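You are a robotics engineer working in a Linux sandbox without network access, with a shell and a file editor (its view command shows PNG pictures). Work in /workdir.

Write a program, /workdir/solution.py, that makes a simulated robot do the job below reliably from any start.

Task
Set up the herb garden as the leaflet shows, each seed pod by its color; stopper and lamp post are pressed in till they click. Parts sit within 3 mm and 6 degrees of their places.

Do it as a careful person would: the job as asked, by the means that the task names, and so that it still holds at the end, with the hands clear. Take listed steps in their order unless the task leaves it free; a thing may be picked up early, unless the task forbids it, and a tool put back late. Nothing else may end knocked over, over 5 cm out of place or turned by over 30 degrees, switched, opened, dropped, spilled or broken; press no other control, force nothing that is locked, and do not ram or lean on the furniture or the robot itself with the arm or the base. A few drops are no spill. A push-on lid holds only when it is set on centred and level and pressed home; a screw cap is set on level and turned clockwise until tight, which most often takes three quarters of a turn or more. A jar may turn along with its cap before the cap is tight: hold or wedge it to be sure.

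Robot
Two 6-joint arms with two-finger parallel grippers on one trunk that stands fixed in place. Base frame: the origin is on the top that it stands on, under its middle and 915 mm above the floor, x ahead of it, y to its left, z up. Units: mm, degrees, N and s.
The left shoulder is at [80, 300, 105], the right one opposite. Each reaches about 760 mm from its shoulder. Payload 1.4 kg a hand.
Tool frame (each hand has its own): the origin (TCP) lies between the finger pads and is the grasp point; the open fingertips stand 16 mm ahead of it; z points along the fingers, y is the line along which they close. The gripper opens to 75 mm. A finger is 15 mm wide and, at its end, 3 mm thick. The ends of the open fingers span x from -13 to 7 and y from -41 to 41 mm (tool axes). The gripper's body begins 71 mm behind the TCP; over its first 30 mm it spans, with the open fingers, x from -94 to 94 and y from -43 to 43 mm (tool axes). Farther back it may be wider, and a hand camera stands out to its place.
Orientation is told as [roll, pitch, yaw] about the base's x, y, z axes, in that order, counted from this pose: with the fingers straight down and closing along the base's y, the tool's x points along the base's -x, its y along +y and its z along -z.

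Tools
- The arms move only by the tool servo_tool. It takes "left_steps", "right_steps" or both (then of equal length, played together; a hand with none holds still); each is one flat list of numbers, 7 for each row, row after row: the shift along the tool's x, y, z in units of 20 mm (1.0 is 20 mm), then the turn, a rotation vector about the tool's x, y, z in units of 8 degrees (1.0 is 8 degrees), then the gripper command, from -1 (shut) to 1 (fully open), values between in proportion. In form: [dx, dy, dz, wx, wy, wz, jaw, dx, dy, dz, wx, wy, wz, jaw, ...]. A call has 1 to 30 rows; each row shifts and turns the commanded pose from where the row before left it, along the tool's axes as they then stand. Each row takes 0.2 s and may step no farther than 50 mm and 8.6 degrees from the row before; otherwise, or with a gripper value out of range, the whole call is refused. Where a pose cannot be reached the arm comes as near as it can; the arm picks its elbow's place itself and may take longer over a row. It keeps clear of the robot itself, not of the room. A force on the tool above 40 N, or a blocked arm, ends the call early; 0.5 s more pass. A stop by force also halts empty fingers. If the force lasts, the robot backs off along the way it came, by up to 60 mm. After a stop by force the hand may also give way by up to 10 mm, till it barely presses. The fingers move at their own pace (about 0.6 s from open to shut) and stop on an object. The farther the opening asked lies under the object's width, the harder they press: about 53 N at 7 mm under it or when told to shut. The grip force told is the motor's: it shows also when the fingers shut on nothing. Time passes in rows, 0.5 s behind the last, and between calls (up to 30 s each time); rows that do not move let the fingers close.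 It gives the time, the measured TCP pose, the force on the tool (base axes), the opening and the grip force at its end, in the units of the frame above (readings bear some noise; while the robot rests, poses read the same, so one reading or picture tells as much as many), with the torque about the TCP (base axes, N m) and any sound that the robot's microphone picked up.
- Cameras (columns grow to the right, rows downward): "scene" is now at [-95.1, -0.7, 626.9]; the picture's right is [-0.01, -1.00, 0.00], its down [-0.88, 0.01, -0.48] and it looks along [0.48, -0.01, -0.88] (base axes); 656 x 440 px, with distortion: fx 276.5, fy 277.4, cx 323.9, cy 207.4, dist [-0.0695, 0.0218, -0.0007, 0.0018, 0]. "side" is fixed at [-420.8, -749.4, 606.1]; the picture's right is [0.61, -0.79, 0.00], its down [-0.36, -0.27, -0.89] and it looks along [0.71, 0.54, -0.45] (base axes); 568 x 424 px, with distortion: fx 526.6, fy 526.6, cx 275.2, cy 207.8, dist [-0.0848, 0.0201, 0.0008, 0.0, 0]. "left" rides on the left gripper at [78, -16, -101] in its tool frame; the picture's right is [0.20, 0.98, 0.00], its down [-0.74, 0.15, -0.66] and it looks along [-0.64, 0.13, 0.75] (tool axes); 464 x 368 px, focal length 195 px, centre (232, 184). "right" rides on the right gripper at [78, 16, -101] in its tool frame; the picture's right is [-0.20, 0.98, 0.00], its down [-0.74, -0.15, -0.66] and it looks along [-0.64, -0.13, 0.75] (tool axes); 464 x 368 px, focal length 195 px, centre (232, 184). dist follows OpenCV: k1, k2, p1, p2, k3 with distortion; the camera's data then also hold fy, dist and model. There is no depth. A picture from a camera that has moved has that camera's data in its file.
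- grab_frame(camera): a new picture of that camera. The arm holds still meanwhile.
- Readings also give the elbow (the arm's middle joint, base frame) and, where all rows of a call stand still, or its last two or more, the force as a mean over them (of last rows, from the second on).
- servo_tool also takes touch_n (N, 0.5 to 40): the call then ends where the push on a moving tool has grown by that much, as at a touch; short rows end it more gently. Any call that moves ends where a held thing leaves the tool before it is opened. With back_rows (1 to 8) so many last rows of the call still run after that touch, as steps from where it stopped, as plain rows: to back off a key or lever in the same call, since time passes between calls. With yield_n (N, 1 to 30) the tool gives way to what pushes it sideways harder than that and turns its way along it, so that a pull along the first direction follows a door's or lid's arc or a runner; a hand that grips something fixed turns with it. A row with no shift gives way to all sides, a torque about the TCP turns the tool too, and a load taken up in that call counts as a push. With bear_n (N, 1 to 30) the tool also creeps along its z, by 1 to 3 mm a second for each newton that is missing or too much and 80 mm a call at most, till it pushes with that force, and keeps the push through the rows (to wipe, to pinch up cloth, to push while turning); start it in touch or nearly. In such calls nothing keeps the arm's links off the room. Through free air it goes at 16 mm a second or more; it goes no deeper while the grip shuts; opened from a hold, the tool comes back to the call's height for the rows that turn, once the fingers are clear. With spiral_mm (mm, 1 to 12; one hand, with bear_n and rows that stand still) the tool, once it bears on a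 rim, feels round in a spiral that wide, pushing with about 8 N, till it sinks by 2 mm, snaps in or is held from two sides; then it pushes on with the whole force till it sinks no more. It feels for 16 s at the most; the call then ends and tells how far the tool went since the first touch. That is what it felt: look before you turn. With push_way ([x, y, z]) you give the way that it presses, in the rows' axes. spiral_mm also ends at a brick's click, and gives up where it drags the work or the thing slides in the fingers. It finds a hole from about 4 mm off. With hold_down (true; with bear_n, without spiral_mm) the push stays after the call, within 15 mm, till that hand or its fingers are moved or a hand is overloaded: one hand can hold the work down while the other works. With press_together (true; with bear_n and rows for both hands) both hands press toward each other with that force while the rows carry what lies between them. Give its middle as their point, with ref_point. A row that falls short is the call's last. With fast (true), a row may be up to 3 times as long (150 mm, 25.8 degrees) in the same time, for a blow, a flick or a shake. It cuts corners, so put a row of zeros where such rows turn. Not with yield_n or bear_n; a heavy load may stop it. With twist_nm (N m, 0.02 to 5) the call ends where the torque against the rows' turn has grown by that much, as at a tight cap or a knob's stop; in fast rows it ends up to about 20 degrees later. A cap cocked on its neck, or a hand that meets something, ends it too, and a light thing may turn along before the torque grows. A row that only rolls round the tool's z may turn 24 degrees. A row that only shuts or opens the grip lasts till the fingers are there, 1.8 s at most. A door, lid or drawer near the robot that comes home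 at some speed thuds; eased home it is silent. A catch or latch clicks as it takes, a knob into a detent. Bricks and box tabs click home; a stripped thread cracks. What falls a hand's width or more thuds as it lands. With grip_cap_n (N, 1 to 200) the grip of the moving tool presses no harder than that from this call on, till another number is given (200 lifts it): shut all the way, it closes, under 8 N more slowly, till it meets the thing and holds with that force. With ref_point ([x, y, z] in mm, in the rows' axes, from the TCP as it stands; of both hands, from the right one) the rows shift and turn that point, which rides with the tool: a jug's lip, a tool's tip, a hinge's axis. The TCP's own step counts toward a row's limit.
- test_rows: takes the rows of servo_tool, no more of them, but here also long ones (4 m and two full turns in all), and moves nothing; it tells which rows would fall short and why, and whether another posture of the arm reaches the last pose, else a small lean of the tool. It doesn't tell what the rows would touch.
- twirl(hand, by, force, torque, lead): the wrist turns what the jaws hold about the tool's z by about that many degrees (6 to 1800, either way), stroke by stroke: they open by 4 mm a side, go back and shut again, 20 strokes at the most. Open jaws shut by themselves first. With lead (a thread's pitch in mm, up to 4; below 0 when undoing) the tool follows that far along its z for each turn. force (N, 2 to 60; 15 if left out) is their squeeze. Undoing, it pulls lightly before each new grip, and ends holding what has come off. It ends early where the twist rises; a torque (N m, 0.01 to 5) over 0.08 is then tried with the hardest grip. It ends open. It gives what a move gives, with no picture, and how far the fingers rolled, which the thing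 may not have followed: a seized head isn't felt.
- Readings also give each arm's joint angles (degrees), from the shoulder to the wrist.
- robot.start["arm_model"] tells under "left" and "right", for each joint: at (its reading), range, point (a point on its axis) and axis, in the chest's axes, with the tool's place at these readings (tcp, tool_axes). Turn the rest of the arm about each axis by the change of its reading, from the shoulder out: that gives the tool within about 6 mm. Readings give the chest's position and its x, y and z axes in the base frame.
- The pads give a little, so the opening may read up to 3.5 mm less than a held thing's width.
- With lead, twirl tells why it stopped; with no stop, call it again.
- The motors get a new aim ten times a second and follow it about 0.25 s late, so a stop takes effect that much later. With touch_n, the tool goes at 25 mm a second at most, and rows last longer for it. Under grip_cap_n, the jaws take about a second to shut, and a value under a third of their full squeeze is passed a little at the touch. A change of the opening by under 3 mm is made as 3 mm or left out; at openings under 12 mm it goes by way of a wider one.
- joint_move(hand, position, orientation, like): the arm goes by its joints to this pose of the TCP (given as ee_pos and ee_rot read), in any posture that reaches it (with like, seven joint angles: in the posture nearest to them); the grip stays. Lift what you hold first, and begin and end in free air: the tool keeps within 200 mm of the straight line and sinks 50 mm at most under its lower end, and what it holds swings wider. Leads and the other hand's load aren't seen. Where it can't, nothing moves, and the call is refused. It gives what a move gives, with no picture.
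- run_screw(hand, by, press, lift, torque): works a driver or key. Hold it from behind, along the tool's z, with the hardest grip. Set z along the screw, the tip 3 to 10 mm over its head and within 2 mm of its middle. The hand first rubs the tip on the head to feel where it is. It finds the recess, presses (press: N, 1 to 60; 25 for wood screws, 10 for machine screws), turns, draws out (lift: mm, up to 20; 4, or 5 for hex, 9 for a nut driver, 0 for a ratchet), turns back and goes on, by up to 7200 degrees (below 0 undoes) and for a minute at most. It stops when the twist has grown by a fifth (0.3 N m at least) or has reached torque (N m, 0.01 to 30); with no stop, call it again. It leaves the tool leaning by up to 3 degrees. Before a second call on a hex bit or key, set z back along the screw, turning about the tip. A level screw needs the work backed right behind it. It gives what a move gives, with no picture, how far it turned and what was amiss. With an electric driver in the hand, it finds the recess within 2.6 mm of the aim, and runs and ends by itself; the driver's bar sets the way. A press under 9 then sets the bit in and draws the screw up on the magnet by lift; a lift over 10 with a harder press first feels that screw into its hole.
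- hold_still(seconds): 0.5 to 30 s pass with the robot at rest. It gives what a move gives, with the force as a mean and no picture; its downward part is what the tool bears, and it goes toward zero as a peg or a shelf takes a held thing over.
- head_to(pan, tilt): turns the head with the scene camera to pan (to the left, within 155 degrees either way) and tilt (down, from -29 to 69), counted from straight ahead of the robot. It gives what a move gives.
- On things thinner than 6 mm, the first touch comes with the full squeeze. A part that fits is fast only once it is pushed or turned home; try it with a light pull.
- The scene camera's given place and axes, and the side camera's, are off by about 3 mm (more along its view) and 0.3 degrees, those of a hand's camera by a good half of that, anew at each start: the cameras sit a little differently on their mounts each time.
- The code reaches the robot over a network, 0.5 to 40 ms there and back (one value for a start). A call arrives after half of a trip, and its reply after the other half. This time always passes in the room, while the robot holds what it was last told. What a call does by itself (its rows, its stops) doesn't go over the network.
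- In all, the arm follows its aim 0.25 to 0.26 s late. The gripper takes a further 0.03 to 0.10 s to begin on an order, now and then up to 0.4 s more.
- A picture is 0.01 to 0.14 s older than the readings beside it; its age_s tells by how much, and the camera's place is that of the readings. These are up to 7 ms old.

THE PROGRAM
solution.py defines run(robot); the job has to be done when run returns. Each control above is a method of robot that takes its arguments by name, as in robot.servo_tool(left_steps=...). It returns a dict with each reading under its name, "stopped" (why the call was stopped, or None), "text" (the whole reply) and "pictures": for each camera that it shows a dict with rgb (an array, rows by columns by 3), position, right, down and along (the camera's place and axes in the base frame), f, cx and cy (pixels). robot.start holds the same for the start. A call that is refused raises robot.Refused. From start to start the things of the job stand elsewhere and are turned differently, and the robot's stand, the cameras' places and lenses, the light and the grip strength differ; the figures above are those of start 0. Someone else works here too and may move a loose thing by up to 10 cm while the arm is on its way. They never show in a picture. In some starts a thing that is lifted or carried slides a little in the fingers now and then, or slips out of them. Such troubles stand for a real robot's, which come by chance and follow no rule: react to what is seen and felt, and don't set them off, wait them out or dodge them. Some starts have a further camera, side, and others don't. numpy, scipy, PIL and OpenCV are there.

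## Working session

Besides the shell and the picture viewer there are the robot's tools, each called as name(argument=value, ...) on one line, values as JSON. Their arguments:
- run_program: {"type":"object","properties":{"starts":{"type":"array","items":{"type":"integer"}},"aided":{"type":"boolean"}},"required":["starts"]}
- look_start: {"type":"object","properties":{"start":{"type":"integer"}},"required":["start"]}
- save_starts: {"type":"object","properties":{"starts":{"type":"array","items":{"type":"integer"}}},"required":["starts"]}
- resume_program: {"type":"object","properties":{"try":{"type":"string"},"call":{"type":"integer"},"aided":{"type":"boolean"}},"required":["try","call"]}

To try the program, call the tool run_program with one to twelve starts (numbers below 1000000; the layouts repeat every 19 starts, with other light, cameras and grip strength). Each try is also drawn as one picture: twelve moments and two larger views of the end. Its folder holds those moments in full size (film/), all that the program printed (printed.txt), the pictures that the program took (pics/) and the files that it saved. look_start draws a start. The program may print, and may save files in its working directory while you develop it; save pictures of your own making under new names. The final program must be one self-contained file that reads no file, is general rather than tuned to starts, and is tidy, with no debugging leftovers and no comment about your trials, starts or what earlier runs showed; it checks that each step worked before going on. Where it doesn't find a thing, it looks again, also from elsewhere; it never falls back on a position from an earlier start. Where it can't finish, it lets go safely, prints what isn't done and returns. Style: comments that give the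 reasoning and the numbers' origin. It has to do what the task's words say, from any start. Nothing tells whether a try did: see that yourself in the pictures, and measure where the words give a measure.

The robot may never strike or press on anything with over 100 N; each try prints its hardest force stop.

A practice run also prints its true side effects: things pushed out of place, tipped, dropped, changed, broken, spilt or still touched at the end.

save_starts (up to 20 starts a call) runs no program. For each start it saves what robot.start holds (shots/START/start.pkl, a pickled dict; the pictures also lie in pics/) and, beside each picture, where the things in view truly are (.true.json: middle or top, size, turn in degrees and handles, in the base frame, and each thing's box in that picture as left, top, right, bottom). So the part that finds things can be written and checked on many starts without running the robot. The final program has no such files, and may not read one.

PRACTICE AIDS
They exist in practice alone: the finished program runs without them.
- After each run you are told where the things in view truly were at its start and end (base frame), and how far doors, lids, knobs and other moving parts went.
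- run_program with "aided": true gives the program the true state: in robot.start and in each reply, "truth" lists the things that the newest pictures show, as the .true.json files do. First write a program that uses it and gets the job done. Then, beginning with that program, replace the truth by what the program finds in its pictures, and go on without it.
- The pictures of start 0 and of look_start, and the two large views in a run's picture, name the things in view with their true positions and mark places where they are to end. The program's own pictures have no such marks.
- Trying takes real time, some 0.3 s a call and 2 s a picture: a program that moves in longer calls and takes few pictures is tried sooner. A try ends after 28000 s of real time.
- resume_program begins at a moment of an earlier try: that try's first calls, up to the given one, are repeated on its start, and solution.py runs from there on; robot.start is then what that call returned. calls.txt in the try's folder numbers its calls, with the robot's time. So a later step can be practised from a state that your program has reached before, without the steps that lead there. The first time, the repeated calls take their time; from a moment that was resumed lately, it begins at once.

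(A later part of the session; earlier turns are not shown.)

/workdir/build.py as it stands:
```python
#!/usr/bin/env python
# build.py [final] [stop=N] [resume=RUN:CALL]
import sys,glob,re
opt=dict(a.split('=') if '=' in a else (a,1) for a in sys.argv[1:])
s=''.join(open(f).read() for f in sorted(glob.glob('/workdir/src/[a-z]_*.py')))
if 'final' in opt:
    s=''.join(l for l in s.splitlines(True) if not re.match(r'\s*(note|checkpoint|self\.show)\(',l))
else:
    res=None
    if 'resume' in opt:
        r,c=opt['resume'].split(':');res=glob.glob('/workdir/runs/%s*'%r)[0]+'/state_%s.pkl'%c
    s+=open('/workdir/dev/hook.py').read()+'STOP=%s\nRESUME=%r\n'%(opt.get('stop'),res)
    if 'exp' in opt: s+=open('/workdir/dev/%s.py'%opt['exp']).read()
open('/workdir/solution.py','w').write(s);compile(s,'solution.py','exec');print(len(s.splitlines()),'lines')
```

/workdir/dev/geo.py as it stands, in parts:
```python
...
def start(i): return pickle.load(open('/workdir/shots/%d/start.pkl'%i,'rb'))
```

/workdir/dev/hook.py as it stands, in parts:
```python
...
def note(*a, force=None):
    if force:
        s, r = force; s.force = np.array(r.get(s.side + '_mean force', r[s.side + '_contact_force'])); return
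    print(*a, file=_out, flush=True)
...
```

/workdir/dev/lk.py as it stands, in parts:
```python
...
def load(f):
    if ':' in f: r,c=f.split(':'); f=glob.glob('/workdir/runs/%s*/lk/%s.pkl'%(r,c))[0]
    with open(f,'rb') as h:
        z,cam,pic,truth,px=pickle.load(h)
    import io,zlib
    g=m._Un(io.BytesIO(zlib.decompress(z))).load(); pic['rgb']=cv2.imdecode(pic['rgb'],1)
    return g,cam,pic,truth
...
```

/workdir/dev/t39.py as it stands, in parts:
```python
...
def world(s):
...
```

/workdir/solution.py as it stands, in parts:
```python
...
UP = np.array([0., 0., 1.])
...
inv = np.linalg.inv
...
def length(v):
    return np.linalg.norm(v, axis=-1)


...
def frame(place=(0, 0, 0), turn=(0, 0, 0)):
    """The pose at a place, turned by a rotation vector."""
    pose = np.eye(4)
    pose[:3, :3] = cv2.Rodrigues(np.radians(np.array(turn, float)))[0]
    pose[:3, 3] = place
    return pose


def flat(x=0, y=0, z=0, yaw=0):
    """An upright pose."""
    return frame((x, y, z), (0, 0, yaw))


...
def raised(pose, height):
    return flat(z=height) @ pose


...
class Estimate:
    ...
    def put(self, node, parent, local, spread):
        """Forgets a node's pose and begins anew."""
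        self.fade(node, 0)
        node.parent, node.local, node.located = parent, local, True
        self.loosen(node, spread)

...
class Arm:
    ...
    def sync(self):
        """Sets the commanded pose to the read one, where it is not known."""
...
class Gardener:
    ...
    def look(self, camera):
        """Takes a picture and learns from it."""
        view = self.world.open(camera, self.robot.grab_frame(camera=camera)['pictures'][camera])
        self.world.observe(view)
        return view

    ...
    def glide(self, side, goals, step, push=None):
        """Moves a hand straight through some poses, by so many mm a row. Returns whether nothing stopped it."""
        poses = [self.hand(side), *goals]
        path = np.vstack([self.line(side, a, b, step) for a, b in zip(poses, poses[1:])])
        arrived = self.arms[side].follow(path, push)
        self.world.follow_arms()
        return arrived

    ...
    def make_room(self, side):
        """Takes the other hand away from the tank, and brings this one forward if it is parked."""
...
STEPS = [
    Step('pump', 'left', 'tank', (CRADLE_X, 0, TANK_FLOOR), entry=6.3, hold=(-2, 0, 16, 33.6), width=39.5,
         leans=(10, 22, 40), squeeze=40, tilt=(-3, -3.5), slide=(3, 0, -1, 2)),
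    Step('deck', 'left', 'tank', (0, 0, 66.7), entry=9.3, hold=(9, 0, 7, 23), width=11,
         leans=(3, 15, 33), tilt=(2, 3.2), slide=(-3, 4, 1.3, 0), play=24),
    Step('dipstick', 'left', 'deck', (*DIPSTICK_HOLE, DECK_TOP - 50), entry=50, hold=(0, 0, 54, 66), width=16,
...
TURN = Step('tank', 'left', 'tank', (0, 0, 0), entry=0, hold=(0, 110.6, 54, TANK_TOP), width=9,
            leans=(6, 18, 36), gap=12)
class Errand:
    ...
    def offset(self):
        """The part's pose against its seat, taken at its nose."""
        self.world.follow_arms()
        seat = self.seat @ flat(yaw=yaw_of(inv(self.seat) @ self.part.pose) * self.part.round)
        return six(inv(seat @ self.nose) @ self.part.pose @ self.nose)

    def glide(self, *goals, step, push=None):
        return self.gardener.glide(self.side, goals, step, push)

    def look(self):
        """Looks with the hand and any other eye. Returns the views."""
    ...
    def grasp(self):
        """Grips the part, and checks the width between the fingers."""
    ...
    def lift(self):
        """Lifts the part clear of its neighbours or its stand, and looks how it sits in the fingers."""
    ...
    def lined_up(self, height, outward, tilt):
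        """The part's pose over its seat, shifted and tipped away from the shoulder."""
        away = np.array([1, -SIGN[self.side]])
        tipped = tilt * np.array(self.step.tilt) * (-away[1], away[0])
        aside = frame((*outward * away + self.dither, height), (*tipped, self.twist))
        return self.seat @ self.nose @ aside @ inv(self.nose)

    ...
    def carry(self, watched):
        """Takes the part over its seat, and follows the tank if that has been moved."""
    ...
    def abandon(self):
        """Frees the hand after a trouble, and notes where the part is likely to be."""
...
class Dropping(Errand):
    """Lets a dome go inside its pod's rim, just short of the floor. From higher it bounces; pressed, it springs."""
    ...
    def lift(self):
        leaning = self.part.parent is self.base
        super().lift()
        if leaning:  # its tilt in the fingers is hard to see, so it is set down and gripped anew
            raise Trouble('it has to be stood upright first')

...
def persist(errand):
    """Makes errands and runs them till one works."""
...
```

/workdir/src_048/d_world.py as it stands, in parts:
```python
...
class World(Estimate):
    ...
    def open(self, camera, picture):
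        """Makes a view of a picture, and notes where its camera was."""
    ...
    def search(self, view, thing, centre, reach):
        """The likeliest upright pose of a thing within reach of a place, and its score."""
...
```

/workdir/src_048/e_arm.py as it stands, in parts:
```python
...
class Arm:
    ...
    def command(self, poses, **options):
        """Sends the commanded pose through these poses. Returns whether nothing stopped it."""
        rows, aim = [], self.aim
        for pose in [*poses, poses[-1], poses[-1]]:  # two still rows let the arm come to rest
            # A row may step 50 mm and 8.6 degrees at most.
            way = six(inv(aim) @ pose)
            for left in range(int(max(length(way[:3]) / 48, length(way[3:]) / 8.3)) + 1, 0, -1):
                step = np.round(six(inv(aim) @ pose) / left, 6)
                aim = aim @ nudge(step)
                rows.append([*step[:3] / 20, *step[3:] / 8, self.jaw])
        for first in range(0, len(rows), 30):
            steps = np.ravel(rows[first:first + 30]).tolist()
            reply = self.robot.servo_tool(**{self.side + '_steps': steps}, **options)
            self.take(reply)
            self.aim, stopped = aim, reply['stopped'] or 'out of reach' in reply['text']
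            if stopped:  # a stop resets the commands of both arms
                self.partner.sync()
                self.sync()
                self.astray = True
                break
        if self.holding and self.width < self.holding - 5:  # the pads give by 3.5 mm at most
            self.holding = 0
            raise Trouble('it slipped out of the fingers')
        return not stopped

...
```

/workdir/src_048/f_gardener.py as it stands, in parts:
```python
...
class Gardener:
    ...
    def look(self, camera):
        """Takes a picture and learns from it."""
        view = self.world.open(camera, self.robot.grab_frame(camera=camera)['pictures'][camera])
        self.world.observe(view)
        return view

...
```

View /workdir/v/a.png

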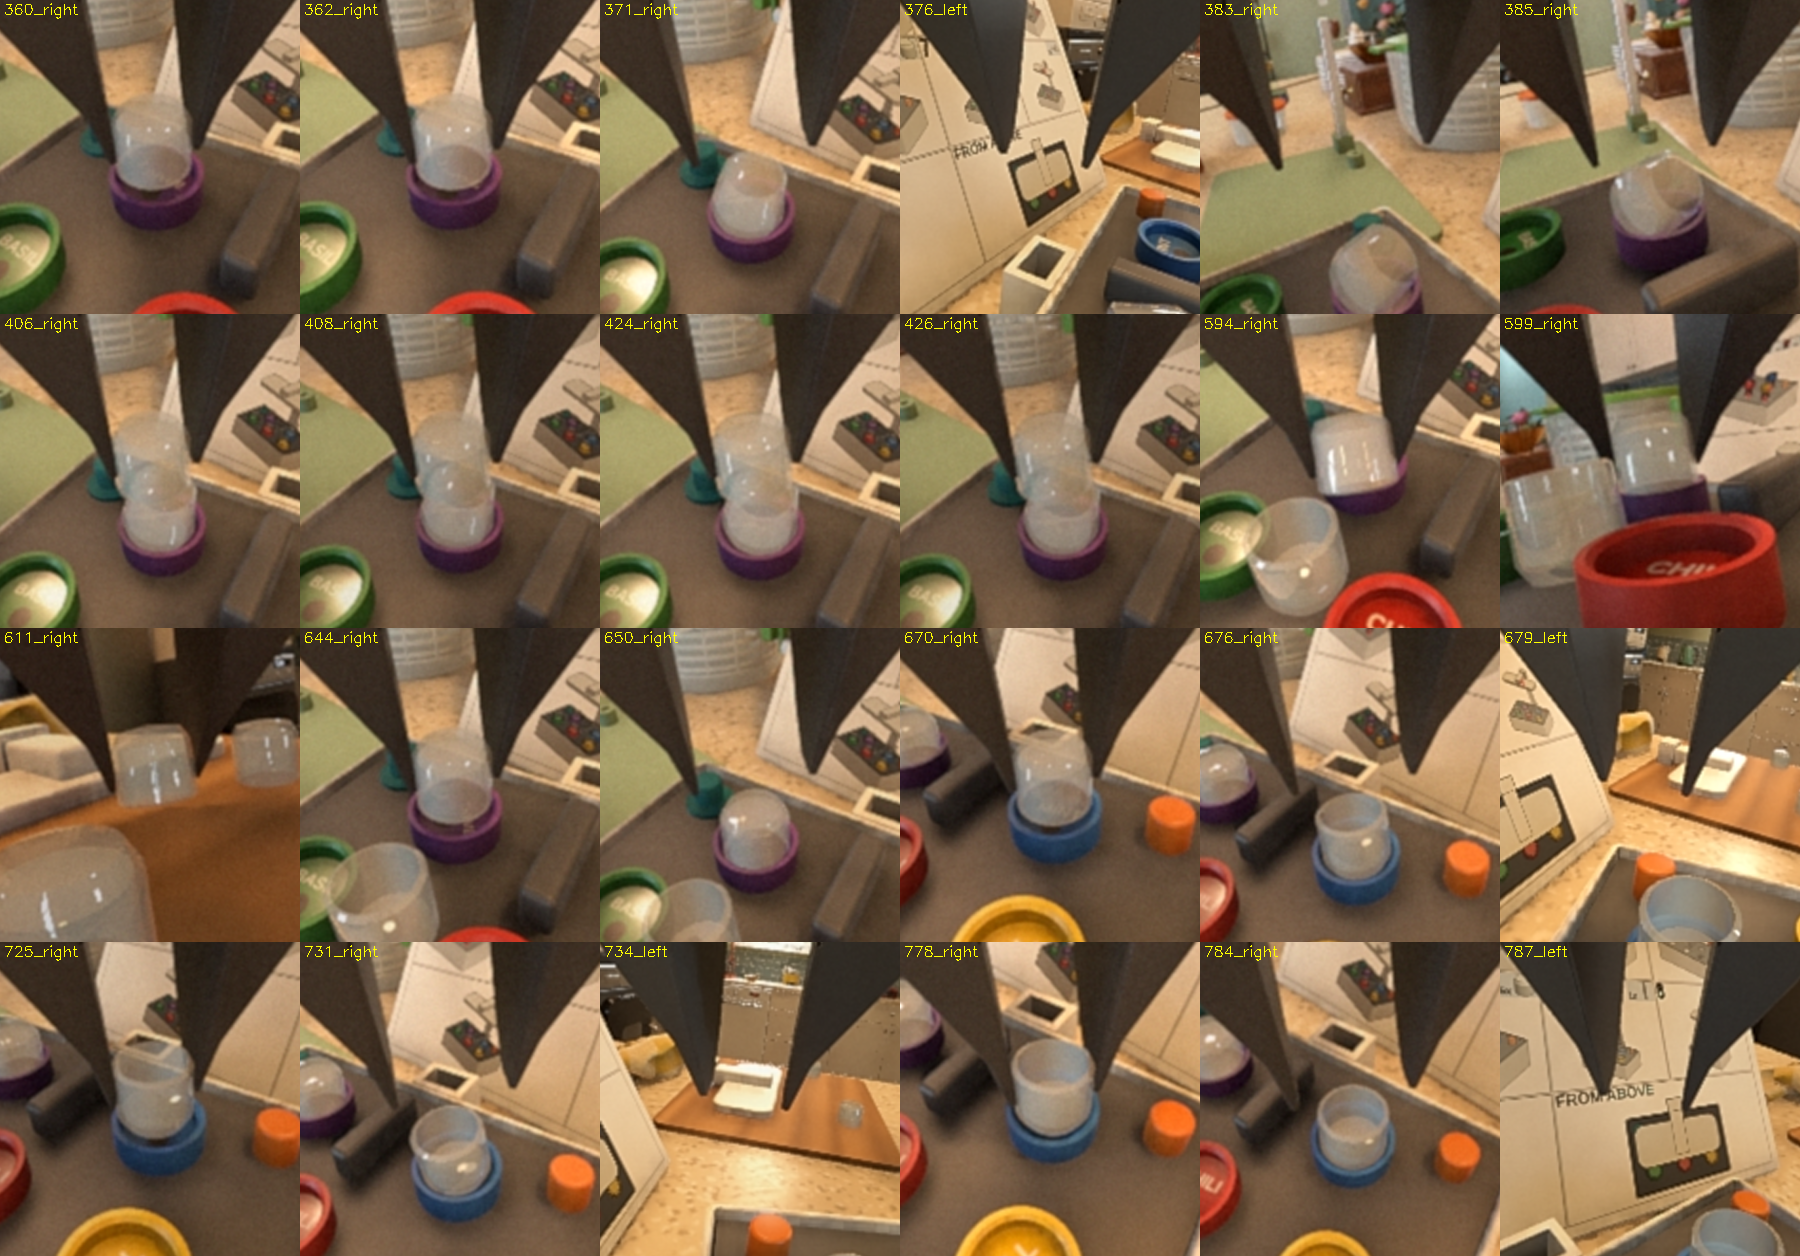

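```bash
cd /workdir && cat > dev/t89.py <<'EOF'
# outcome of every dome release in aided runs
import glob,re,sys,numpy as np,pickle
for run in sys.argv[1:]:
    n=0;bad=[]
    for d in sorted(glob.glob('/workdir/runs/%s*'%run)):
        L=open(d+'/out.txt').read().split('\n'); cur='';last=None;look=None
        for l in L:
            s=l.split()
            if l.startswith('=='): cur=l
            if 'dome' not in cur or not s: continue
            if s[0] in('hangs','IN','seated','eased'): last=l.strip().split('TRUE')[0]
            if s[0]=='look': look=int(s[1])
            if 'slipped' in l and last: bad.append((d[-8:],cur[8:11],'slipped',last)); last=None
            if s[0] in('polled','released','UNSEEN') and last:
                n+=1; m=re.search(r'z(\d+) t(\d+)',l)
                if not m or int(m[2])>6 or int(m[1])!=76: bad.append((d[-8:],cur[8:11],look,m and m.groups(),last))
                last=None
    print(run,n,len(bad)); [print('    ',*b) for b in bad]
EOF
python dev/t89.py 034 035 037 038 041 043 048 | cut -c1-150
```

```text
034 59 2
     _start44 pur 302 ('74', '30') seated [  4.9   0.2 -11.6   0.5  -8.    0. ] [-5.5 -6.8 -3.4] 
     _start45 red 387 ('62', '122') seated [-0.9  3.  -2.4  1.3  1.7 -0. ] [3.1 5.6 2.1] 
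035 36 1
     start103 pur 456 ('72', '65') hangs [-0.3 -0.2  8.7 -0.   1.9  0. ] [2.3 3.  0.1] 
037 68 14
     start111 pur 319 ('74', '22') hangs [-0.6  4.7  7.5  0.2  0.3 -0. ] [-0.9 -0.2 -2.7] 
     start111 gre 368 ('73', '22') hangs [-4.  -3.1  7.3  0.1 -0.   0. ] [1.9 3.5 1.5] 
     start112 pur 305 ('73', '23') hangs [ 3.6  3.2  8.3  0.1 -0.   0. ] [4.7 8.1 2.7] 
     start112 blu 328 ('75', '23') hangs [-0.4  4.6  7.9  0.2  0.  -0. ] [4.3 4.4 1.6] 
     start112 red 423 ('73', '47') hangs [-0.1  3.3  8.8  0.1  0.2 -0. ] [2.4 3.2 2.1] 
     start113 gre 363 ('74', '22') hangs [ 0.5 -3.4  8.9  0.1  0.2 -0. ] [2.3 5.  1.5] 
     start114 pur 305 ('74', '22') hangs [ 0.2 -4.6  6.9  0.1  0.4 -0. ] [-3.9 -5.8 -1.4] 
     start114 blu 398 ('73', '23') hangs [-2.9 -2.6  8.2  0.1  0.3 -0. ] [ 0.1 -1.   2. ] 
     start114 yel 521 ('72', '58') hangs [-1.4  3.5  8.4 -0.1  0.2  0. ] [1.1 1.8 1.9] 
     start115 pur 307 ('73', '43') hangs [-5.3  0.3  8.9  0.  -0.2  0. ] [-5.  -7.7 -3.4] 
     start116 pur 316 ('74', '19') hangs [-2.5 -2.1 11.  -0.2 -0.2 -0. ] [0.9 1.1 1. ] 
     start116 red 390 ('73', '43') hangs [-3.4 -1.2  9.  -0.1 -0.  -0. ] [-0.7 -1.3  0.6] 
     _start45 pur 303 ('74', '23') hangs [-1.3  3.1  7.7  0.   0.2 -0. ] [3.6 5.  1.6] 
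     _start45 red 421 ('73', '23') hangs [-1.6 -3.2  8.   0.1 -0.1  0. ] [1.9 2.5 2. ] 
038 52 13
     start119 blu 371 ('65', '90') hangs [-1.   0.   8.3 -0.1  0.   0. ] [-3.2 -3.6 -1.8] 
     start121 pur 380 ('73', '46') hangs [-3.3  3.3  9.   0.1  0.2 -0. ] [1.6 1.6 1.2] 
     start121 yel 530 ('75', '23') hangs [ 1.1  4.4  6.9  0.1  0.4 -0. ] [0.4 0.8 1.6] 
     start122 pur 374 ('73', '86') hangs [-5.   2.   7.5 -0.   0.2  0. ] [1.5 1.8 1.2] 
     start122 gre 495 ('72', '65') hangs [-0.7  4.2  6.9 -0.1  0.   0. ] [1.9 4.4 2.3] 
     start122 gre 548 ('73', '170') hangs [-1.3 -0.2  8.1  0.1  0.2 -0. ] [1.2 1.  1.1] 
     start122 gre 597 ('73', '172') hangs [-0.3  0.2  6.8  0.   0.1 -0. ] [3.8 7.2 2.6] 
     start122 gre 648 ('70', '102') hangs [-0.  -1.2  7.8 -0.   0.2  0. ] [1.7 3.4 2.2] 
     start123 blu 409 ('73', '24') hangs [-3.  -3.9  6.8  0.1  0.4 -0. ] [0.  0.8 2.9] 
     start123 yel 548 ('73', '172') hangs [-1.3  0.4  8.9 -0.1 -0.2 -0. ] [-0.7 -3.  -0.6] 
     start123 yel 595 ('73', '170') hangs [-0.4 -0.7  9.7  0.1 -0.1  0. ] [-0.1  0.5  2.7] 
     start123 yel 645 ('73', '172') hangs [-1.3  0.5  7.8 -0.1  0.1  0. ] [-1.  -2.3 -0.3] 
     start123 yel 694 ('75', '177') hangs [-0.1  0.1  9.4 -0.1  0.5  0. ] [-0.4  1.1  1.9] 
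041 60 2
     start200 red 377 ('68', '172') hangs [ 0.3  0.5  9.6  0.   0.2 -0. ] [2.2 2.5 2.3] 
     start209 yel 482 ('68', '172') hangs [-0.2  1.   9.6 -0.1 -0.  -0. ] [-0.2  0.1  1.9] 
043 60 0
048 54 4
     start226 pur 363 ('73', '172') IN [-0.8  0.4 -0.7  0.1  0.2 -0. ] [4.8 7.3 2.3]
     start226 pur 421 ('73', '171') IN [ 1.4  0.9  1.7 -0.  -0.2 -0. ] [4.8 7.6 3.1]
     start226 pur 472 ('76', '180') IN [ 2.   0.  -0.3  0.  -0.4  0. ] [-2.4 -3.6 -0. ]
     start226 pur 524 ('73', '172') IN [ 1.4 -0.   1.7 -0.  -0.2 -0. ] [3.3 5.2 1.9]
```

```bash
cd /workdir && python dev/t87.py 030 034 | cut -c1-200; grep -B6 -A4 "40 N\|force" runs/048_start219/out.txt | grep -v "^ *way" | cut -c1-200 | head -40; sed -n 300,345p runs/049_start308/calls.txt | sed 's/servo_tool/S/;s/grab_frame/G/;s/ s / /' | tr '\n' ';'
cat > dev/t90.py <<'EOF'
# per dome placement: relative yaw, jolt
import glob,pickle,re,numpy as np,sys
wrap=lambda a:(a+180)%360-180
name={'green':'basil','red':'chili','yellow':'dill','purple':'thyme','blue':'mint'}
rows=[]
for d in sorted(sum((glob.glob('/workdir/runs/%s*'%r) for r in sys.argv[1:]),[])):
    L=open(d+'/out.txt').read().split('\n'); cur=''; seq=[]
    for l in L:
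        s=l.split()
        if not s: continue
        if l.startswith('=='): cur=s; seq=[]
        if cur[1:2]!=['dome']: continue
        if s[0]=='look': n=int(s[1])
        if s[0]=='seen': a=n
        if s[0] in('polled','released','UNSEEN') and a:
            T=[pickle.load(open('%s/lk/%d.pkl'%(d,k),'rb'))[3] for k in(a,n)]; a=0
            P=[{t['name'].split()[0]:t for t in x if 'seed' in t['name']} for x in T]
            own=name[cur[2]]
            if own not in P[0]: continue
            D=min((t for t in T[0] if 'dome' in t['name']),key=lambda t:np.hypot(*(np.array(t['centre'][:2])-P[0][own]['centre'][:2])))
            sp=sum(abs(wrap(P[1][k]['yaw']-P[0][k]['yaw'])) for k in P[0] if k in P[1] and k!=own)
            o=abs(wrap(P[1][own]['yaw']-P[0][own]['yaw'])) if own in P[1] else 0
            rows.append((wrap(D['yaw']-P[0][own]['yaw']),sp,o,D['tilt'],d[-12:],own))
r=np.array([x[:4] for x in rows]); j=r[:,1]>12; print(len(r),j.sum())
print('jolts',[(int(x[0]),int(x[3]),x[4],x[5]) for x in rows if x[1]>12])
print('all yaw',np.histogram(r[:,0],np.arange(-7.5,130,15))[0],'jolt',np.histogram(r[j,0],np.arange(-7.5,130,15))[0])
print('tilt',[(t,(r[:,3]==t).sum(),(j&(r[:,3]==t)).sum()) for t in range(4)])
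for N in (8,10,12,16,20,24,32):
    ph=r[:,0]*N; print(N,'all %.2f'%abs(np.exp(1j*np.radians(ph)).mean()),'%.0f'%np.angle(np.exp(1j*np.radians(ph)).mean(),1),'jolt %.2f'%abs(np.exp(1j*np.radians(ph[j])).mean()),'%.0f'%np.angle(np.exp(1j*np.radians(ph[j])).mean(),1))
EOF
python dev/t90.py 034 035 037 038 041 043 048
```

```text
16 / 151 ('dome', 'seen+sunk')
2 / 38 ('hood', 'seen+touch+down+slid+righted+sunk+BLOCKED+travel')
1 / 1 ('hood', 'spot+!!+travel')
1 / 4 ('hood', 'seen+touch+down+slid+righted+sunk+IN+rocked+pressed+eased+travel')
1 / 66 ('dome', 'IN+down')
1 / 109 ('dome', 'seated')
/030_start14 352 dome green seen+sunk {'basil': -72, 'chili': -17, 'dill': -3, 'thyme': -5, 'mint': 6} []
/030_start14 385 dome red seen+sunk {'basil': 0, 'chili': -5, 'dill': -27, 'thyme': 0, 'mint': 8} []
/030_start21 288 dome purple seen+sunk {'basil': 1, 'chili': 4, 'dill': -5, 'thyme': -7, 'mint': 7} []
/030_start24 290 dome purple seen+sunk {'basil': -12, 'chili': 2, 'dill': 56, 'thyme': 9, 'mint': -25} []
/030_start28 311 dome purple seen+sunk {'basil': 79, 'chili': 18, 'dill': -25, 'thyme': -3, 'mint': 39} []
/030_start32 340 dome red seen+sunk {'basil': 0, 'chili': -15, 'dill': -9, 'thyme': 0, 'mint': 1} []
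s/030_start4 330 dome purple seen+sunk {'basil': 10, 'chili': 13, 'dill': -10, 'thyme': 99, 'mint': -17} []
s/030_start4 389 dome purple seen+sunk {'basil': 10, 'chili': 5, 'dill': 1, 'thyme': -2, 'mint': 38} []
/034_start14 353 dome green seen+sunk {'basil': 29, 'chili': -1, 'dill': -2, 'thyme': 0, 'mint': -3} []
/034_start20 406 dome red seen+sunk {'basil': 0, 'chili': 27, 'dill': 1, 'thyme': 1, 'mint': 0} []
s/034_start3 396 dome yellow seen+sunk {'basil': 0, 'chili': -3, 'thyme': 11, 'mint': -6} []
s/034_start4 291 dome purple seen+sunk {'basil': -15, 'chili': -23, 'dill': 11, 'thyme': -14, 'mint': 10} []
/034_start44 296 dome purple seen+sunk {'basil': -23, 'chili': 11, 'thyme': 11, 'mint': -23} []
/034_start44 298 dome purple IN+down {'basil': 13, 'chili': -3, 'thyme': 6, 'mint': 14} ['IN [-1.8 -0.8  1.9 -0.5  0.2  0. ] [4.8 7.2 2.4] TRUE [309.0, 98.0] z8']
/034_start45 381 dome red seen+sunk {'basil': -3, 'chili': 22, 'dill': 17, 'thyme': 0, 'mint': 6} []
/034_start45 387 dome red seated {'basil': 6, 'chili': -10, 'dill': 11, 'thyme': -7, 'mint': 0} []
/034_start47 312 dome blue seen+sunk {'basil': -11, 'chili': 24, 'dill': -32, 'thyme': 6, 'mint': 14} []
s/034_start8 321 dome purple seen+sunk {'basil': -10, 'chili': -2, 'dill': -5, 'thyme': -17, 'mint': 24} []
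   seen [-0.   0.3 15.9  0.2  0.1 -0. ] [4.2 4.7 2.4] TRUE [317.0, 6.0] z93 t0 y71
   glide [-0.1 -0.6  0.7  0.2  0.   0. ] [3.8 4.2 1.9]
   glide [-0.6  0.4 -0.7 -0.1 -0.1 -0. ] [0.  0.2 0.7]
   glide [ 0.3  0.3  1.6 -0.1  0.1  0. ] [2.1 2.3 1.7]
   look 340 right dome 0.61 | all 0.65
   hangs [-0.9  0.5  8.9 -0.1 -0.2 -0. ] [2.1 2.3 1.7] TRUE [316.0, 5.0] z86 t1 y71
      text: stops so far: 1, the hardest at 40 N | stopped in row 4 (right hand): the force on the tool passed its limit at 40 N (the readings are from after the stop); the commanded pose is now the m
      text: stops so far: 1, the hardest at 40 N
      text: stops so far: 1, the hardest at 40 N
   glide [-6.1 -1.7 -5.7  0.6 -1.  -0. ] [ 0.  -0.1 -0.3]
      text: stops so far: 1, the hardest at 40 N
   glide [ 1.4  0.2  1.2 -0.  -0.  -0. ] [2.2 1.9 3.6]
   IN [-0.8  0.5 -0.1  0.  -0.   0. ] [2.2 1.9 3.6] 
      text: stops so far: 1, the hardest at 40 N
      text: stops so far: 1, the hardest at 40 N
      text: stops so far: 1, the hardest at 40 N
      text: stops so far: 1, the hardest at 40 N
   glide [ 0.9  0.   3.1 -0.   0.4  0. ] [-4.1 -5.  -2.8]
   look 349 right  | all 0.63
   poll right upright 0.55 leaning 0.57 tilt 23
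   polled [-0. -0. -0. -0.  0.  0.] [-4.1 -5.  -2.8] TRUE [319.0, 6.0] z76 t0 y79
      text: stops so far: 1, the hardest at 40 N
   travel right [ 290.  -299.8  300. ] cost 0.8 of 3 [ 0.4  1.2 -0.6 -0.1 -0.2 -0.5]
      text: stops so far: 1, the hardest at 40 N
   watch cost 8.4 room 40 range 155
      text: stops so far: 1, the hardest at 40 N
   travel left [307.6 -13.9 162.1] cost 0.0 of 1 [ 3.7 -0.9  1.7  0.3  0.9 -0.2]
   look 353 left  | all 0.57
   poll left upright 0.60 leaning 0.51 tilt 0
   polled [ 0.  0.  0.  0. -0. -0.] [ 0.1 -0.3  0.5] TRUE [319.0, 6.0] z76 t0 y79
## call 353 t 2127
== dome green pod
      text: stops so far: 1, the hardest at 40 N
   travel left [290.  300.2 300. ] cost 0.0 of 1 [ 0.1  0.5 -1.5 -0.1 -0.8 -0.2]
   plan cost 0.0 lean 18 back 0 turn -30 spin 90
      text: stops so far: 1, the hardest at 40 N
   travel right [ 316.2 -423.    99.7] cost 0.6 of 2 [-1.   0.5 -0.3 -0.2  0.2 -0. ]
   look 356 right  | all 0.69
      text: stops so far: 1, the hardest at 40 N
   glide [ 1.  -1.1  0.9  0.   0.2  0.2] [0.3 1.  2.3]
300 566.6 G;301 569.6 S;302 569.6 G;303 572.9 S;304 574.0 S;305 575.9 S;306 576.0 G;307 579.3 S;308 579.3 G;309 586.2 S;310 586.2 G;311 588.9 S;312 588.9 G;313 591.2 S;314 592.5 S;315 594.1 S;316 594.1 G;317 596.1 S;318 596.1 G;319 598.0 S;320 598.7 joint_move;321 599.4 joint_move;322 601.2 S;323 602.3 S;324 603.6 S;325 606.1 hold_still;326 608.9 S;327 608.9 G;328 615.7 S;329 616.4 joint_move;330 621.5 S;331 621.5 G;332 624.1 S;333 625.3 S;334 627.8 hold_still;335 630.5 S;336 635.1 S;337 640.9 S;338 640.9 G;339 644.5 S;340 644.6 G;341 648.2 S;342 649.3 S;343 650.8 S;344 652.0 S;345 653.1 S;389 15
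jolts [(45, 1, 's/034_start4', 'thyme'), (45, 0, '/034_start44', 'thyme'), (75, 1, '/034_start45', 'chili'), (45, 1, '/034_start47', 'mint'), (46, 1, 's/034_start8', 'thyme'), (60, 1, '035_start100', 'thyme'), (60, 1, '038_start119', 'mint'), (104, 1, '041_start200', 'chili'), (76, 1, '043_start209', 'chili'), (45, 0, '043_start213', 'thyme'), (59, 0, '048_start219', 'mint'), (130, 1, '048_start219', 'chili'), (46, 1, '048_start223', 'mint'), (57, 1, '048_start223', 'basil'), (45, 1, '048_start226', 'thyme')]
all yaw [  0   0   3  74  99  41 130  28   5] jolt [0 0 0 7 4 2 0 1 0]
tilt [(0, np.int64(170), np.int64(3)), (1, np.int64(187), np.int64(12)), (2, np.int64(14), np.int64(0)), (3, np.int64(1), np.int64(0))]
8 all 0.33 31 jolt 0.37 26
10 all 0.31 -174 jolt 0.27 108
12 all 0.24 8 jolt 0.44 -177
16 all 0.34 -23 jolt 0.22 -42
20 all 0.13 69 jolt 0.54 144
24 all 0.58 1 jolt 0.83 -7
32 all 0.29 22 jolt 0.40 30
```

```bash
cd /workdir && cat > dev/t91.py <<'EOF'
# per held entry of a dome into a pod: relative yaw, jolt
import glob,pickle,re,numpy as np,sys,collections
wrap=lambda a:(a+180)%360-180
name={'green':'basil','red':'chili','yellow':'dill','purple':'thyme','blue':'mint'}
rows=[]
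for d in sorted(sum((glob.glob('/workdir/runs/%s*'%r) for r in sys.argv[1:]),[])):
    L=open(d+'/out.txt').read().split('\n'); cur=''; a=0
    for l in L:
        s=l.split()
        if not s: continue
        if l.startswith('=='): cur=s; a=0
        if cur[1:2]!=['dome']: continue
        if s[0]=='look': n=int(s[1])
        if s[0]=='seen': a=n
        if s[0] in('polled','released','UNSEEN','BLOCKED') and a and n>a:
            T=[pickle.load(open('%s/lk/%d.pkl'%(d,k),'rb'))[3] for k in(a,n)]; a=0
            P=[{t['name'].split()[0]:t for t in x if 'seed' in t['name']} for x in T]
            own=name[cur[2]]
            if own not in P[0]: continue
            D=min((t for t in T[0] if 'dome' in t['name']),key=lambda t:np.hypot(*(np.array(t['centre'][:2])-P[0][own]['centre'][:2])))
            if D['tilt']>10: continue
            sp=sum(abs(wrap(P[1][k]['yaw']-P[0][k]['yaw'])) for k in P[0] if k in P[1] and k!=own)
            o=abs(wrap(P[1][own]['yaw']-P[0][own]['yaw'])) if own in P[1] else 0
            rows.append((wrap(D['yaw']-P[0][own]['yaw']),sp,o,own,D['yaw'],d))
pickle.dump(rows,open('/workdir/dev/t91.pkl','wb'))
c=collections.defaultdict(lambda:[0,0])
for y,sp,o,own,dy,d in rows:
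    k=c[(own,int(round(y/15)*15))]; k[0]+=1; k[1]+=sp>12
for own in name.values(): print(own,{k[1]:'%d/%d'%(v[1],v[0]) for k,v in sorted(c.items()) if k[0]==own})
print(sorted((int(y),own[0],int(sp)) for y,sp,o,own,dy,d in rows if sp>12))
h=collections.Counter(int(y) for y,*_ in rows); print(sorted(h.items()))
EOF
python dev/t91.py 030 031 032 033 034 035 037 038 041 043 048
```

```text
basil {-180: '0/1', 30: '0/1', 45: '0/1', 60: '1/4', 75: '0/8', 90: '0/61', 105: '0/10', 135: '0/1'}
chili {-150: '0/1', -15: '0/1', 45: '0/1', 60: '0/2', 75: '2/21', 90: '0/38', 105: '2/18', 120: '0/2', 135: '1/1', 150: '0/1', 180: '0/1'}
dill {30: '0/1', 60: '0/2', 75: '0/8', 90: '1/52', 105: '0/9', 135: '0/1', 165: '0/1'}
thyme {-45: '1/6', 30: '0/7', 45: '8/89', 60: '3/41', 75: '0/18', 90: '0/3', 105: '0/2'}
mint {-15: '0/1', 45: '2/18', 60: '2/72', 75: '1/5', 90: '0/3', 120: '0/2'}
[(-42, 't', 58), (45, 'm', 73), (45, 't', 38), (45, 't', 59), (45, 't', 67), (45, 't', 67), (45, 't', 69), (45, 't', 228), (46, 'm', 18), (46, 't', 50), (46, 't', 51), (57, 'b', 39), (59, 'm', 53), (60, 'm', 44), (60, 't', 19), (60, 't', 50), (60, 't', 121), (71, 'm', 71), (75, 'c', 44), (76, 'c', 27), (89, 'd', 20), (104, 'c', 30), (107, 'c', 35), (130, 'c', 14)]
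[(-174, 1), (-153, 1), (-42, 3), (-41, 3), (-22, 1), (-15, 1), (25, 1), (35, 1), (36, 4), (37, 3), (38, 1), (39, 3), (41, 2), (42, 3), (44, 4), (45, 60), (46, 17), (48, 2), (49, 4), (50, 4), (51, 4), (52, 5), (53, 1), (54, 3), (55, 4), (56, 4), (57, 5), (58, 2), (59, 10), (60, 59), (61, 15), (62, 2), (63, 2), (65, 3), (66, 5), (67, 6), (68, 3), (69, 6), (70, 3), (71, 6), (72, 3), (73, 1), (74, 2), (75, 18), (76, 6), (77, 2), (78, 2), (79, 2), (80, 1), (82, 5), (83, 1), (84, 2), (85, 1), (86, 4), (87, 3), (88, 15), (89, 21), (90, 71), (91, 19), (92, 8), (93, 2), (94, 3), (95, 3), (96, 1), (97, 3), (98, 6), (99, 1), (100, 2), (101, 3), (102, 5), (103, 1), (104, 3), (105, 11), (106, 2), (107, 2), (108, 2), (112, 1), (113, 2), (116, 1), (124, 1), (130, 1), (131, 1), (134, 1), (156, 1), (160, 1), (178, 1)]
```

```bash
cd /workdir && cat > dev/x12.py <<'EOF'

# stroke statistics: a held dome enters a pod many times, at various turns
import json as _js
NAME = {'green': 'basil', 'red': 'chili', 'yellow': 'dill', 'purple': 'thyme', 'blue': 'mint'}
LIMIT = 3300
def state(e):
    e.look(); t = REC.last['truth']
    pods = {x['name'].split()[0]: x for x in t if 'seed' in x['name'] and x['centre'][1] > -200}
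    own = pods[NAME[e.base.name.split()[0]]]
    d = min((x for x in t if 'dome' in x['name']), key=lambda x: length(np.array(x['centre']) - e.part.place - 14 * UP))
    return dict(pods={k: x['yaw'] for k, x in pods.items()}, own=own['yaw'], yaw=d['yaw'], tilt=d['tilt'], d=(np.array(d['centre']) - own['centre']).tolist())
def strokes(e, log, rng):
    e.part.slack = None; spin0 = e.spin; way = rng.choice([-1, 1]); entry = e.step.entry
    e.glide(e.over(entry + 8), step=3); last = state(e)
    while _time.time() - T0 < LIMIT:
        if not -38 < e.spin + way * 7.5 - spin0 < 46: way = -way
        rel = last['yaw'] - last['own'] + way * 7.5
        turn = way * 7.5 + round(rel / 7.5) * 7.5 - rel; rel = round(rel / 7.5) * 7.5
        e.spin += turn
        tilt, speed = rng.choice([0, 0, 4]), rng.choice([1.5, 1.5, 4])
        e.dither = rng.normal(size=2) * .4
        az = rng.uniform(0, 2 * np.pi); lean = frame(turn=(tilt * np.cos(az), tilt * np.sin(az), 0))
        def over(h): return e.lined_up(h + tilt * .25, 0, 0) @ lean @ flat(yaw=e.spin) @ inv(e.part.local)
        for h in (3.5, 2, 1.5, 1.5):
            e.glide(over(entry + h), step=1.5 if h < 3 else 3)
            if length(e.offset[:2]) < 1.4 and e.offset[2] < entry + 3 + tilt * .25: break
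        off = e.offset
        ok = e.glide(over(1.5), step=speed, push=0); low = e.offset
        ok = ok and e.glide(over(entry + 2), over(1.5), over(entry + 6), step=speed)
        if not ok: e.glide(over(entry + 8), step=3); e.arm.sync()
        now = state(e)
        print(_js.dumps(dict(pod=e.base.name[:-4], rel=rel, after=wrap(now['yaw'] - now['own']), spin=e.spin, tilt=int(tilt), speed=speed, off=off.round(1).tolist(), low=low.round(1).tolist(), ok=bool(ok),
              own=wrap(now['own'] - last['own']), others=sum(abs(wrap(now['pods'][k] - last['pods'][k])) for k in now['pods'] if k in last['pods']) - abs(wrap(now['own'] - last['own'])),
              t=now['tilt'], d=now['d'], n=REC.n)), file=log, flush=True)
        last = now
        if abs(now['tilt'] - tilt) > 4 or length(np.array(now['d'][:2])) > 6: return
def work(g):
    log = open('strokes.txt', 'w'); rng = np.random.default_rng(int(abs(REC.start['left_ee_pos'][0]) * 10))
    persist(functools.partial(Turning, g, TURN)); persist(functools.partial(Errand, g, STEPS[1]))
    for step in STEPS[4:8]: note('==', step.part); persist(functools.partial(Errand, g, step))
    for step in (STEPS[9], STEPS[12], STEPS[10], STEPS[11], STEPS[9])[::1]:
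        if _time.time() - T0 > LIMIT - 200: break
        note('==', step.part, step.base); e = Dropping(g, step)
        try:
            g.make_room('right'); e.grasp(); e.lift(); e.carry(False); strokes(e, log, rng)
            if _time.time() - T0 > LIMIT: break
        except Trouble as t:
            note('!! TROUBLE', t); print(_js.dumps(dict(pod=e.base.name[:-4], trouble=str(t), spin=float(e.spin), n=REC.n)), file=log, flush=True)
        try: e.glide(raised(e.hand, 25), step=4); e.abandon()
        except Trouble: pass
        g.world.put(e.part, g.world['mat'], np.eye(4), np.zeros(6)); e.part.located = False
    raise SystemExit
EOF
sed -i 's/spin=e.spin, tilt/spin=float(e.spin), tilt/; s/speed=speed, off/speed=float(speed), off/; s/rel=rel, after/rel=float(rel), after/' dev/x12.py
cp solution.py dev/solution_049.py; python build.py exp=x12
```

```text
2098 lines
```

```bash
cd /workdir && ls && ls runs | tail -5 && cat dev/x12.py 2>/dev/null | head -150; ls dev
```

```text
build.py
dev
pics
runs
sheet.py
shots
solution.py
src
src_030
src_034
src_037
src_040
src_043
src_047
src_048
start0
v
049_start307
049_start308
049_start309
049_start310
049_start311

# stroke statistics: a held dome enters a pod many times, at various turns
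import json as _js
NAME = {'green': 'basil', 'red': 'chili', 'yellow': 'dill', 'purple': 'thyme', 'blue': 'mint'}
LIMIT = 3300
def state(e):
    e.look(); t = REC.last['truth']
    pods = {x['name'].split()[0]: x for x in t if 'seed' in x['name'] and x['centre'][1] > -200}
    own = pods[NAME[e.base.name.split()[0]]]
    d = min((x for x in t if 'dome' in x['name']), key=lambda x: length(np.array(x['centre']) - e.part.place - 14 * UP))
    return dict(pods={k: x['yaw'] for k, x in pods.items()}, own=own['yaw'], yaw=d['yaw'], tilt=d['tilt'], d=(np.array(d['centre']) - own['centre']).tolist())
def strokes(e, log, rng):
    e.part.slack = None; spin0 = e.spin; way = rng.choice([-1, 1]); entry = e.step.entry
    e.glide(e.over(entry + 8), step=3); last = state(e)
    while _time.time() - T0 < LIMIT:
        if not -38 < e.spin + way * 7.5 - spin0 < 46: way = -way
        rel = last['yaw'] - last['own'] + way * 7.5
        turn = way * 7.5 + round(rel / 7.5) * 7.5 - rel; rel = round(rel / 7.5) * 7.5
        e.spin += turn
        tilt, speed = rng.choice([0, 0, 4]), rng.choice([1.5, 1.5, 4])
        e.dither = rng.normal(size=2) * .4
        az = rng.uniform(0, 2 * np.pi); lean = frame(turn=(tilt * np.cos(az), tilt * np.sin(az), 0))
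        def over(h): return e.lined_up(h + tilt * .25, 0, 0) @ lean @ flat(yaw=e.spin) @ inv(e.part.local)
        for h in (3.5, 2, 1.5, 1.5):
            e.glide(over(entry + h), step=1.5 if h < 3 else 3)
            if length(e.offset[:2]) < 1.4 and e.offset[2] < entry + 3 + tilt * .25: break
        off = e.offset
        ok = e.glide(over(1.5), step=speed, push=0); low = e.offset
        ok = ok and e.glide(over(entry + 2), over(1.5), over(entry + 6), step=speed)
        if not ok: e.glide(over(entry + 8), step=3); e.arm.sync()
        now = state(e)
        print(_js.dumps(dict(pod=e.base.name[:-4], rel=float(rel), after=wrap(now['yaw'] - now['own']), spin=float(e.spin), tilt=int(tilt), speed=float(speed), off=off.round(1).tolist(), low=low.round(1).tolist(), ok=bool(ok),
              own=wrap(now['own'] - last['own']), others=sum(abs(wrap(now['pods'][k] - last['pods'][k])) for k in now['pods'] if k in last['pods']) - abs(wrap(now['own'] - last['own'])),
              t=now['tilt'], d=now['d'], n=REC.n)), file=log, flush=True)
        last = now
        if abs(now['tilt'] - tilt) > 4 or length(np.array(now['d'][:2])) > 6: return
def work(g):
    log = open('strokes.txt', 'w'); rng = np.random.default_rng(int(abs(REC.start['left_ee_pos'][0]) * 10))
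    persist(functools.partial(Turning, g, TURN)); persist(functools.partial(Errand, g, STEPS[1]))
    for step in STEPS[4:8]: note('==', step.part); persist(functools.partial(Errand, g, step))
    for step in (STEPS[9], STEPS[12], STEPS[10], STEPS[11], STEPS[9])[::1]:
        if _time.time() - T0 > LIMIT - 200: break
        note('==', step.part, step.base); e = Dropping(g, step)
        try:
            g.make_room('right'); e.grasp(); e.lift(); e.carry(False); strokes(e, log, rng)
            if _time.time() - T0 > LIMIT: break
        except Trouble as t:
            note('!! TROUBLE', t); print(_js.dumps(dict(pod=e.base.name[:-4], trouble=str(t), spin=float(e.spin), n=REC.n)), file=log, flush=True)
        try: e.glide(raised(e.hand, 25), step=4); e.abandon()
        except Trouble: pass
        g.world.put(e.part, g.world['mat'], np.eye(4), np.zeros(6)); e.part.located = False
    raise SystemExit
c1.py
c2.py
c3.py
c4.py
cal2.pkl
calib.py
crop.py
dcrop.py
e20.py
e21.py
e22.py
e23.py
err0.pkl
ex1.py
ex2.py
ex3.py
expA.py
expB.py
expC.py
expD.py
expE.py
expF.py
f_job_old.py
fit_board.pkl
fit_mat.pkl
fit_tank.pkl
fix1.py
geo.py
gv.py
hook.py
jam.py
k1.py
k2.py
k3.py
kin.py
lay.pkl
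leads.pkl
lib0.py
lk.py
o.sh
pl.py
plot.py
probe.py
raw.py
replay.py
rl.py
sc.py
see.py
solution_049.py
stat.py
sub.py
sum.py
survey.py
sv.py
t1.py
t10.py
t11.py
t2.py
t20.py
t21.py
t22.py
t23.py
t24.py
t25.py
t26.py
t27.py
t28.py
t29.py
t3.py
t30.py
t31.py
t32.py
t33.py
t34.py
t35.py
t36.py
t37.py
t38.py
t39.py
t4.py
t40.py
t41.py
t42.py
t43.py
t44.py
t45.py
t46.py
t47.py
t48.py
t49.py
t5.py
t50.py
t51.py
t52.py
t53.py
t54.py
t55.py
t56.py
t57.py
t58.py
t59.py
t6.py
t60.py
t61.py
t62.pkl
t62.py
t63.py
t64.py
t65.py
t66.py
t7.py
t70.py
t71.py
t72.py
t73.py
t8.py
t80.py
t81.py
t82.py
t83.py
t84.py
t85.py
t86.py
t87.py
t88.py
t89.py
t9.py
t90.py
t91.pkl
t91.py
tw.py
vis0.py
x1.py
x10.py
x11.py
x12.py
x2.py
x3.py
x7.py
x8.py
x9.py
```

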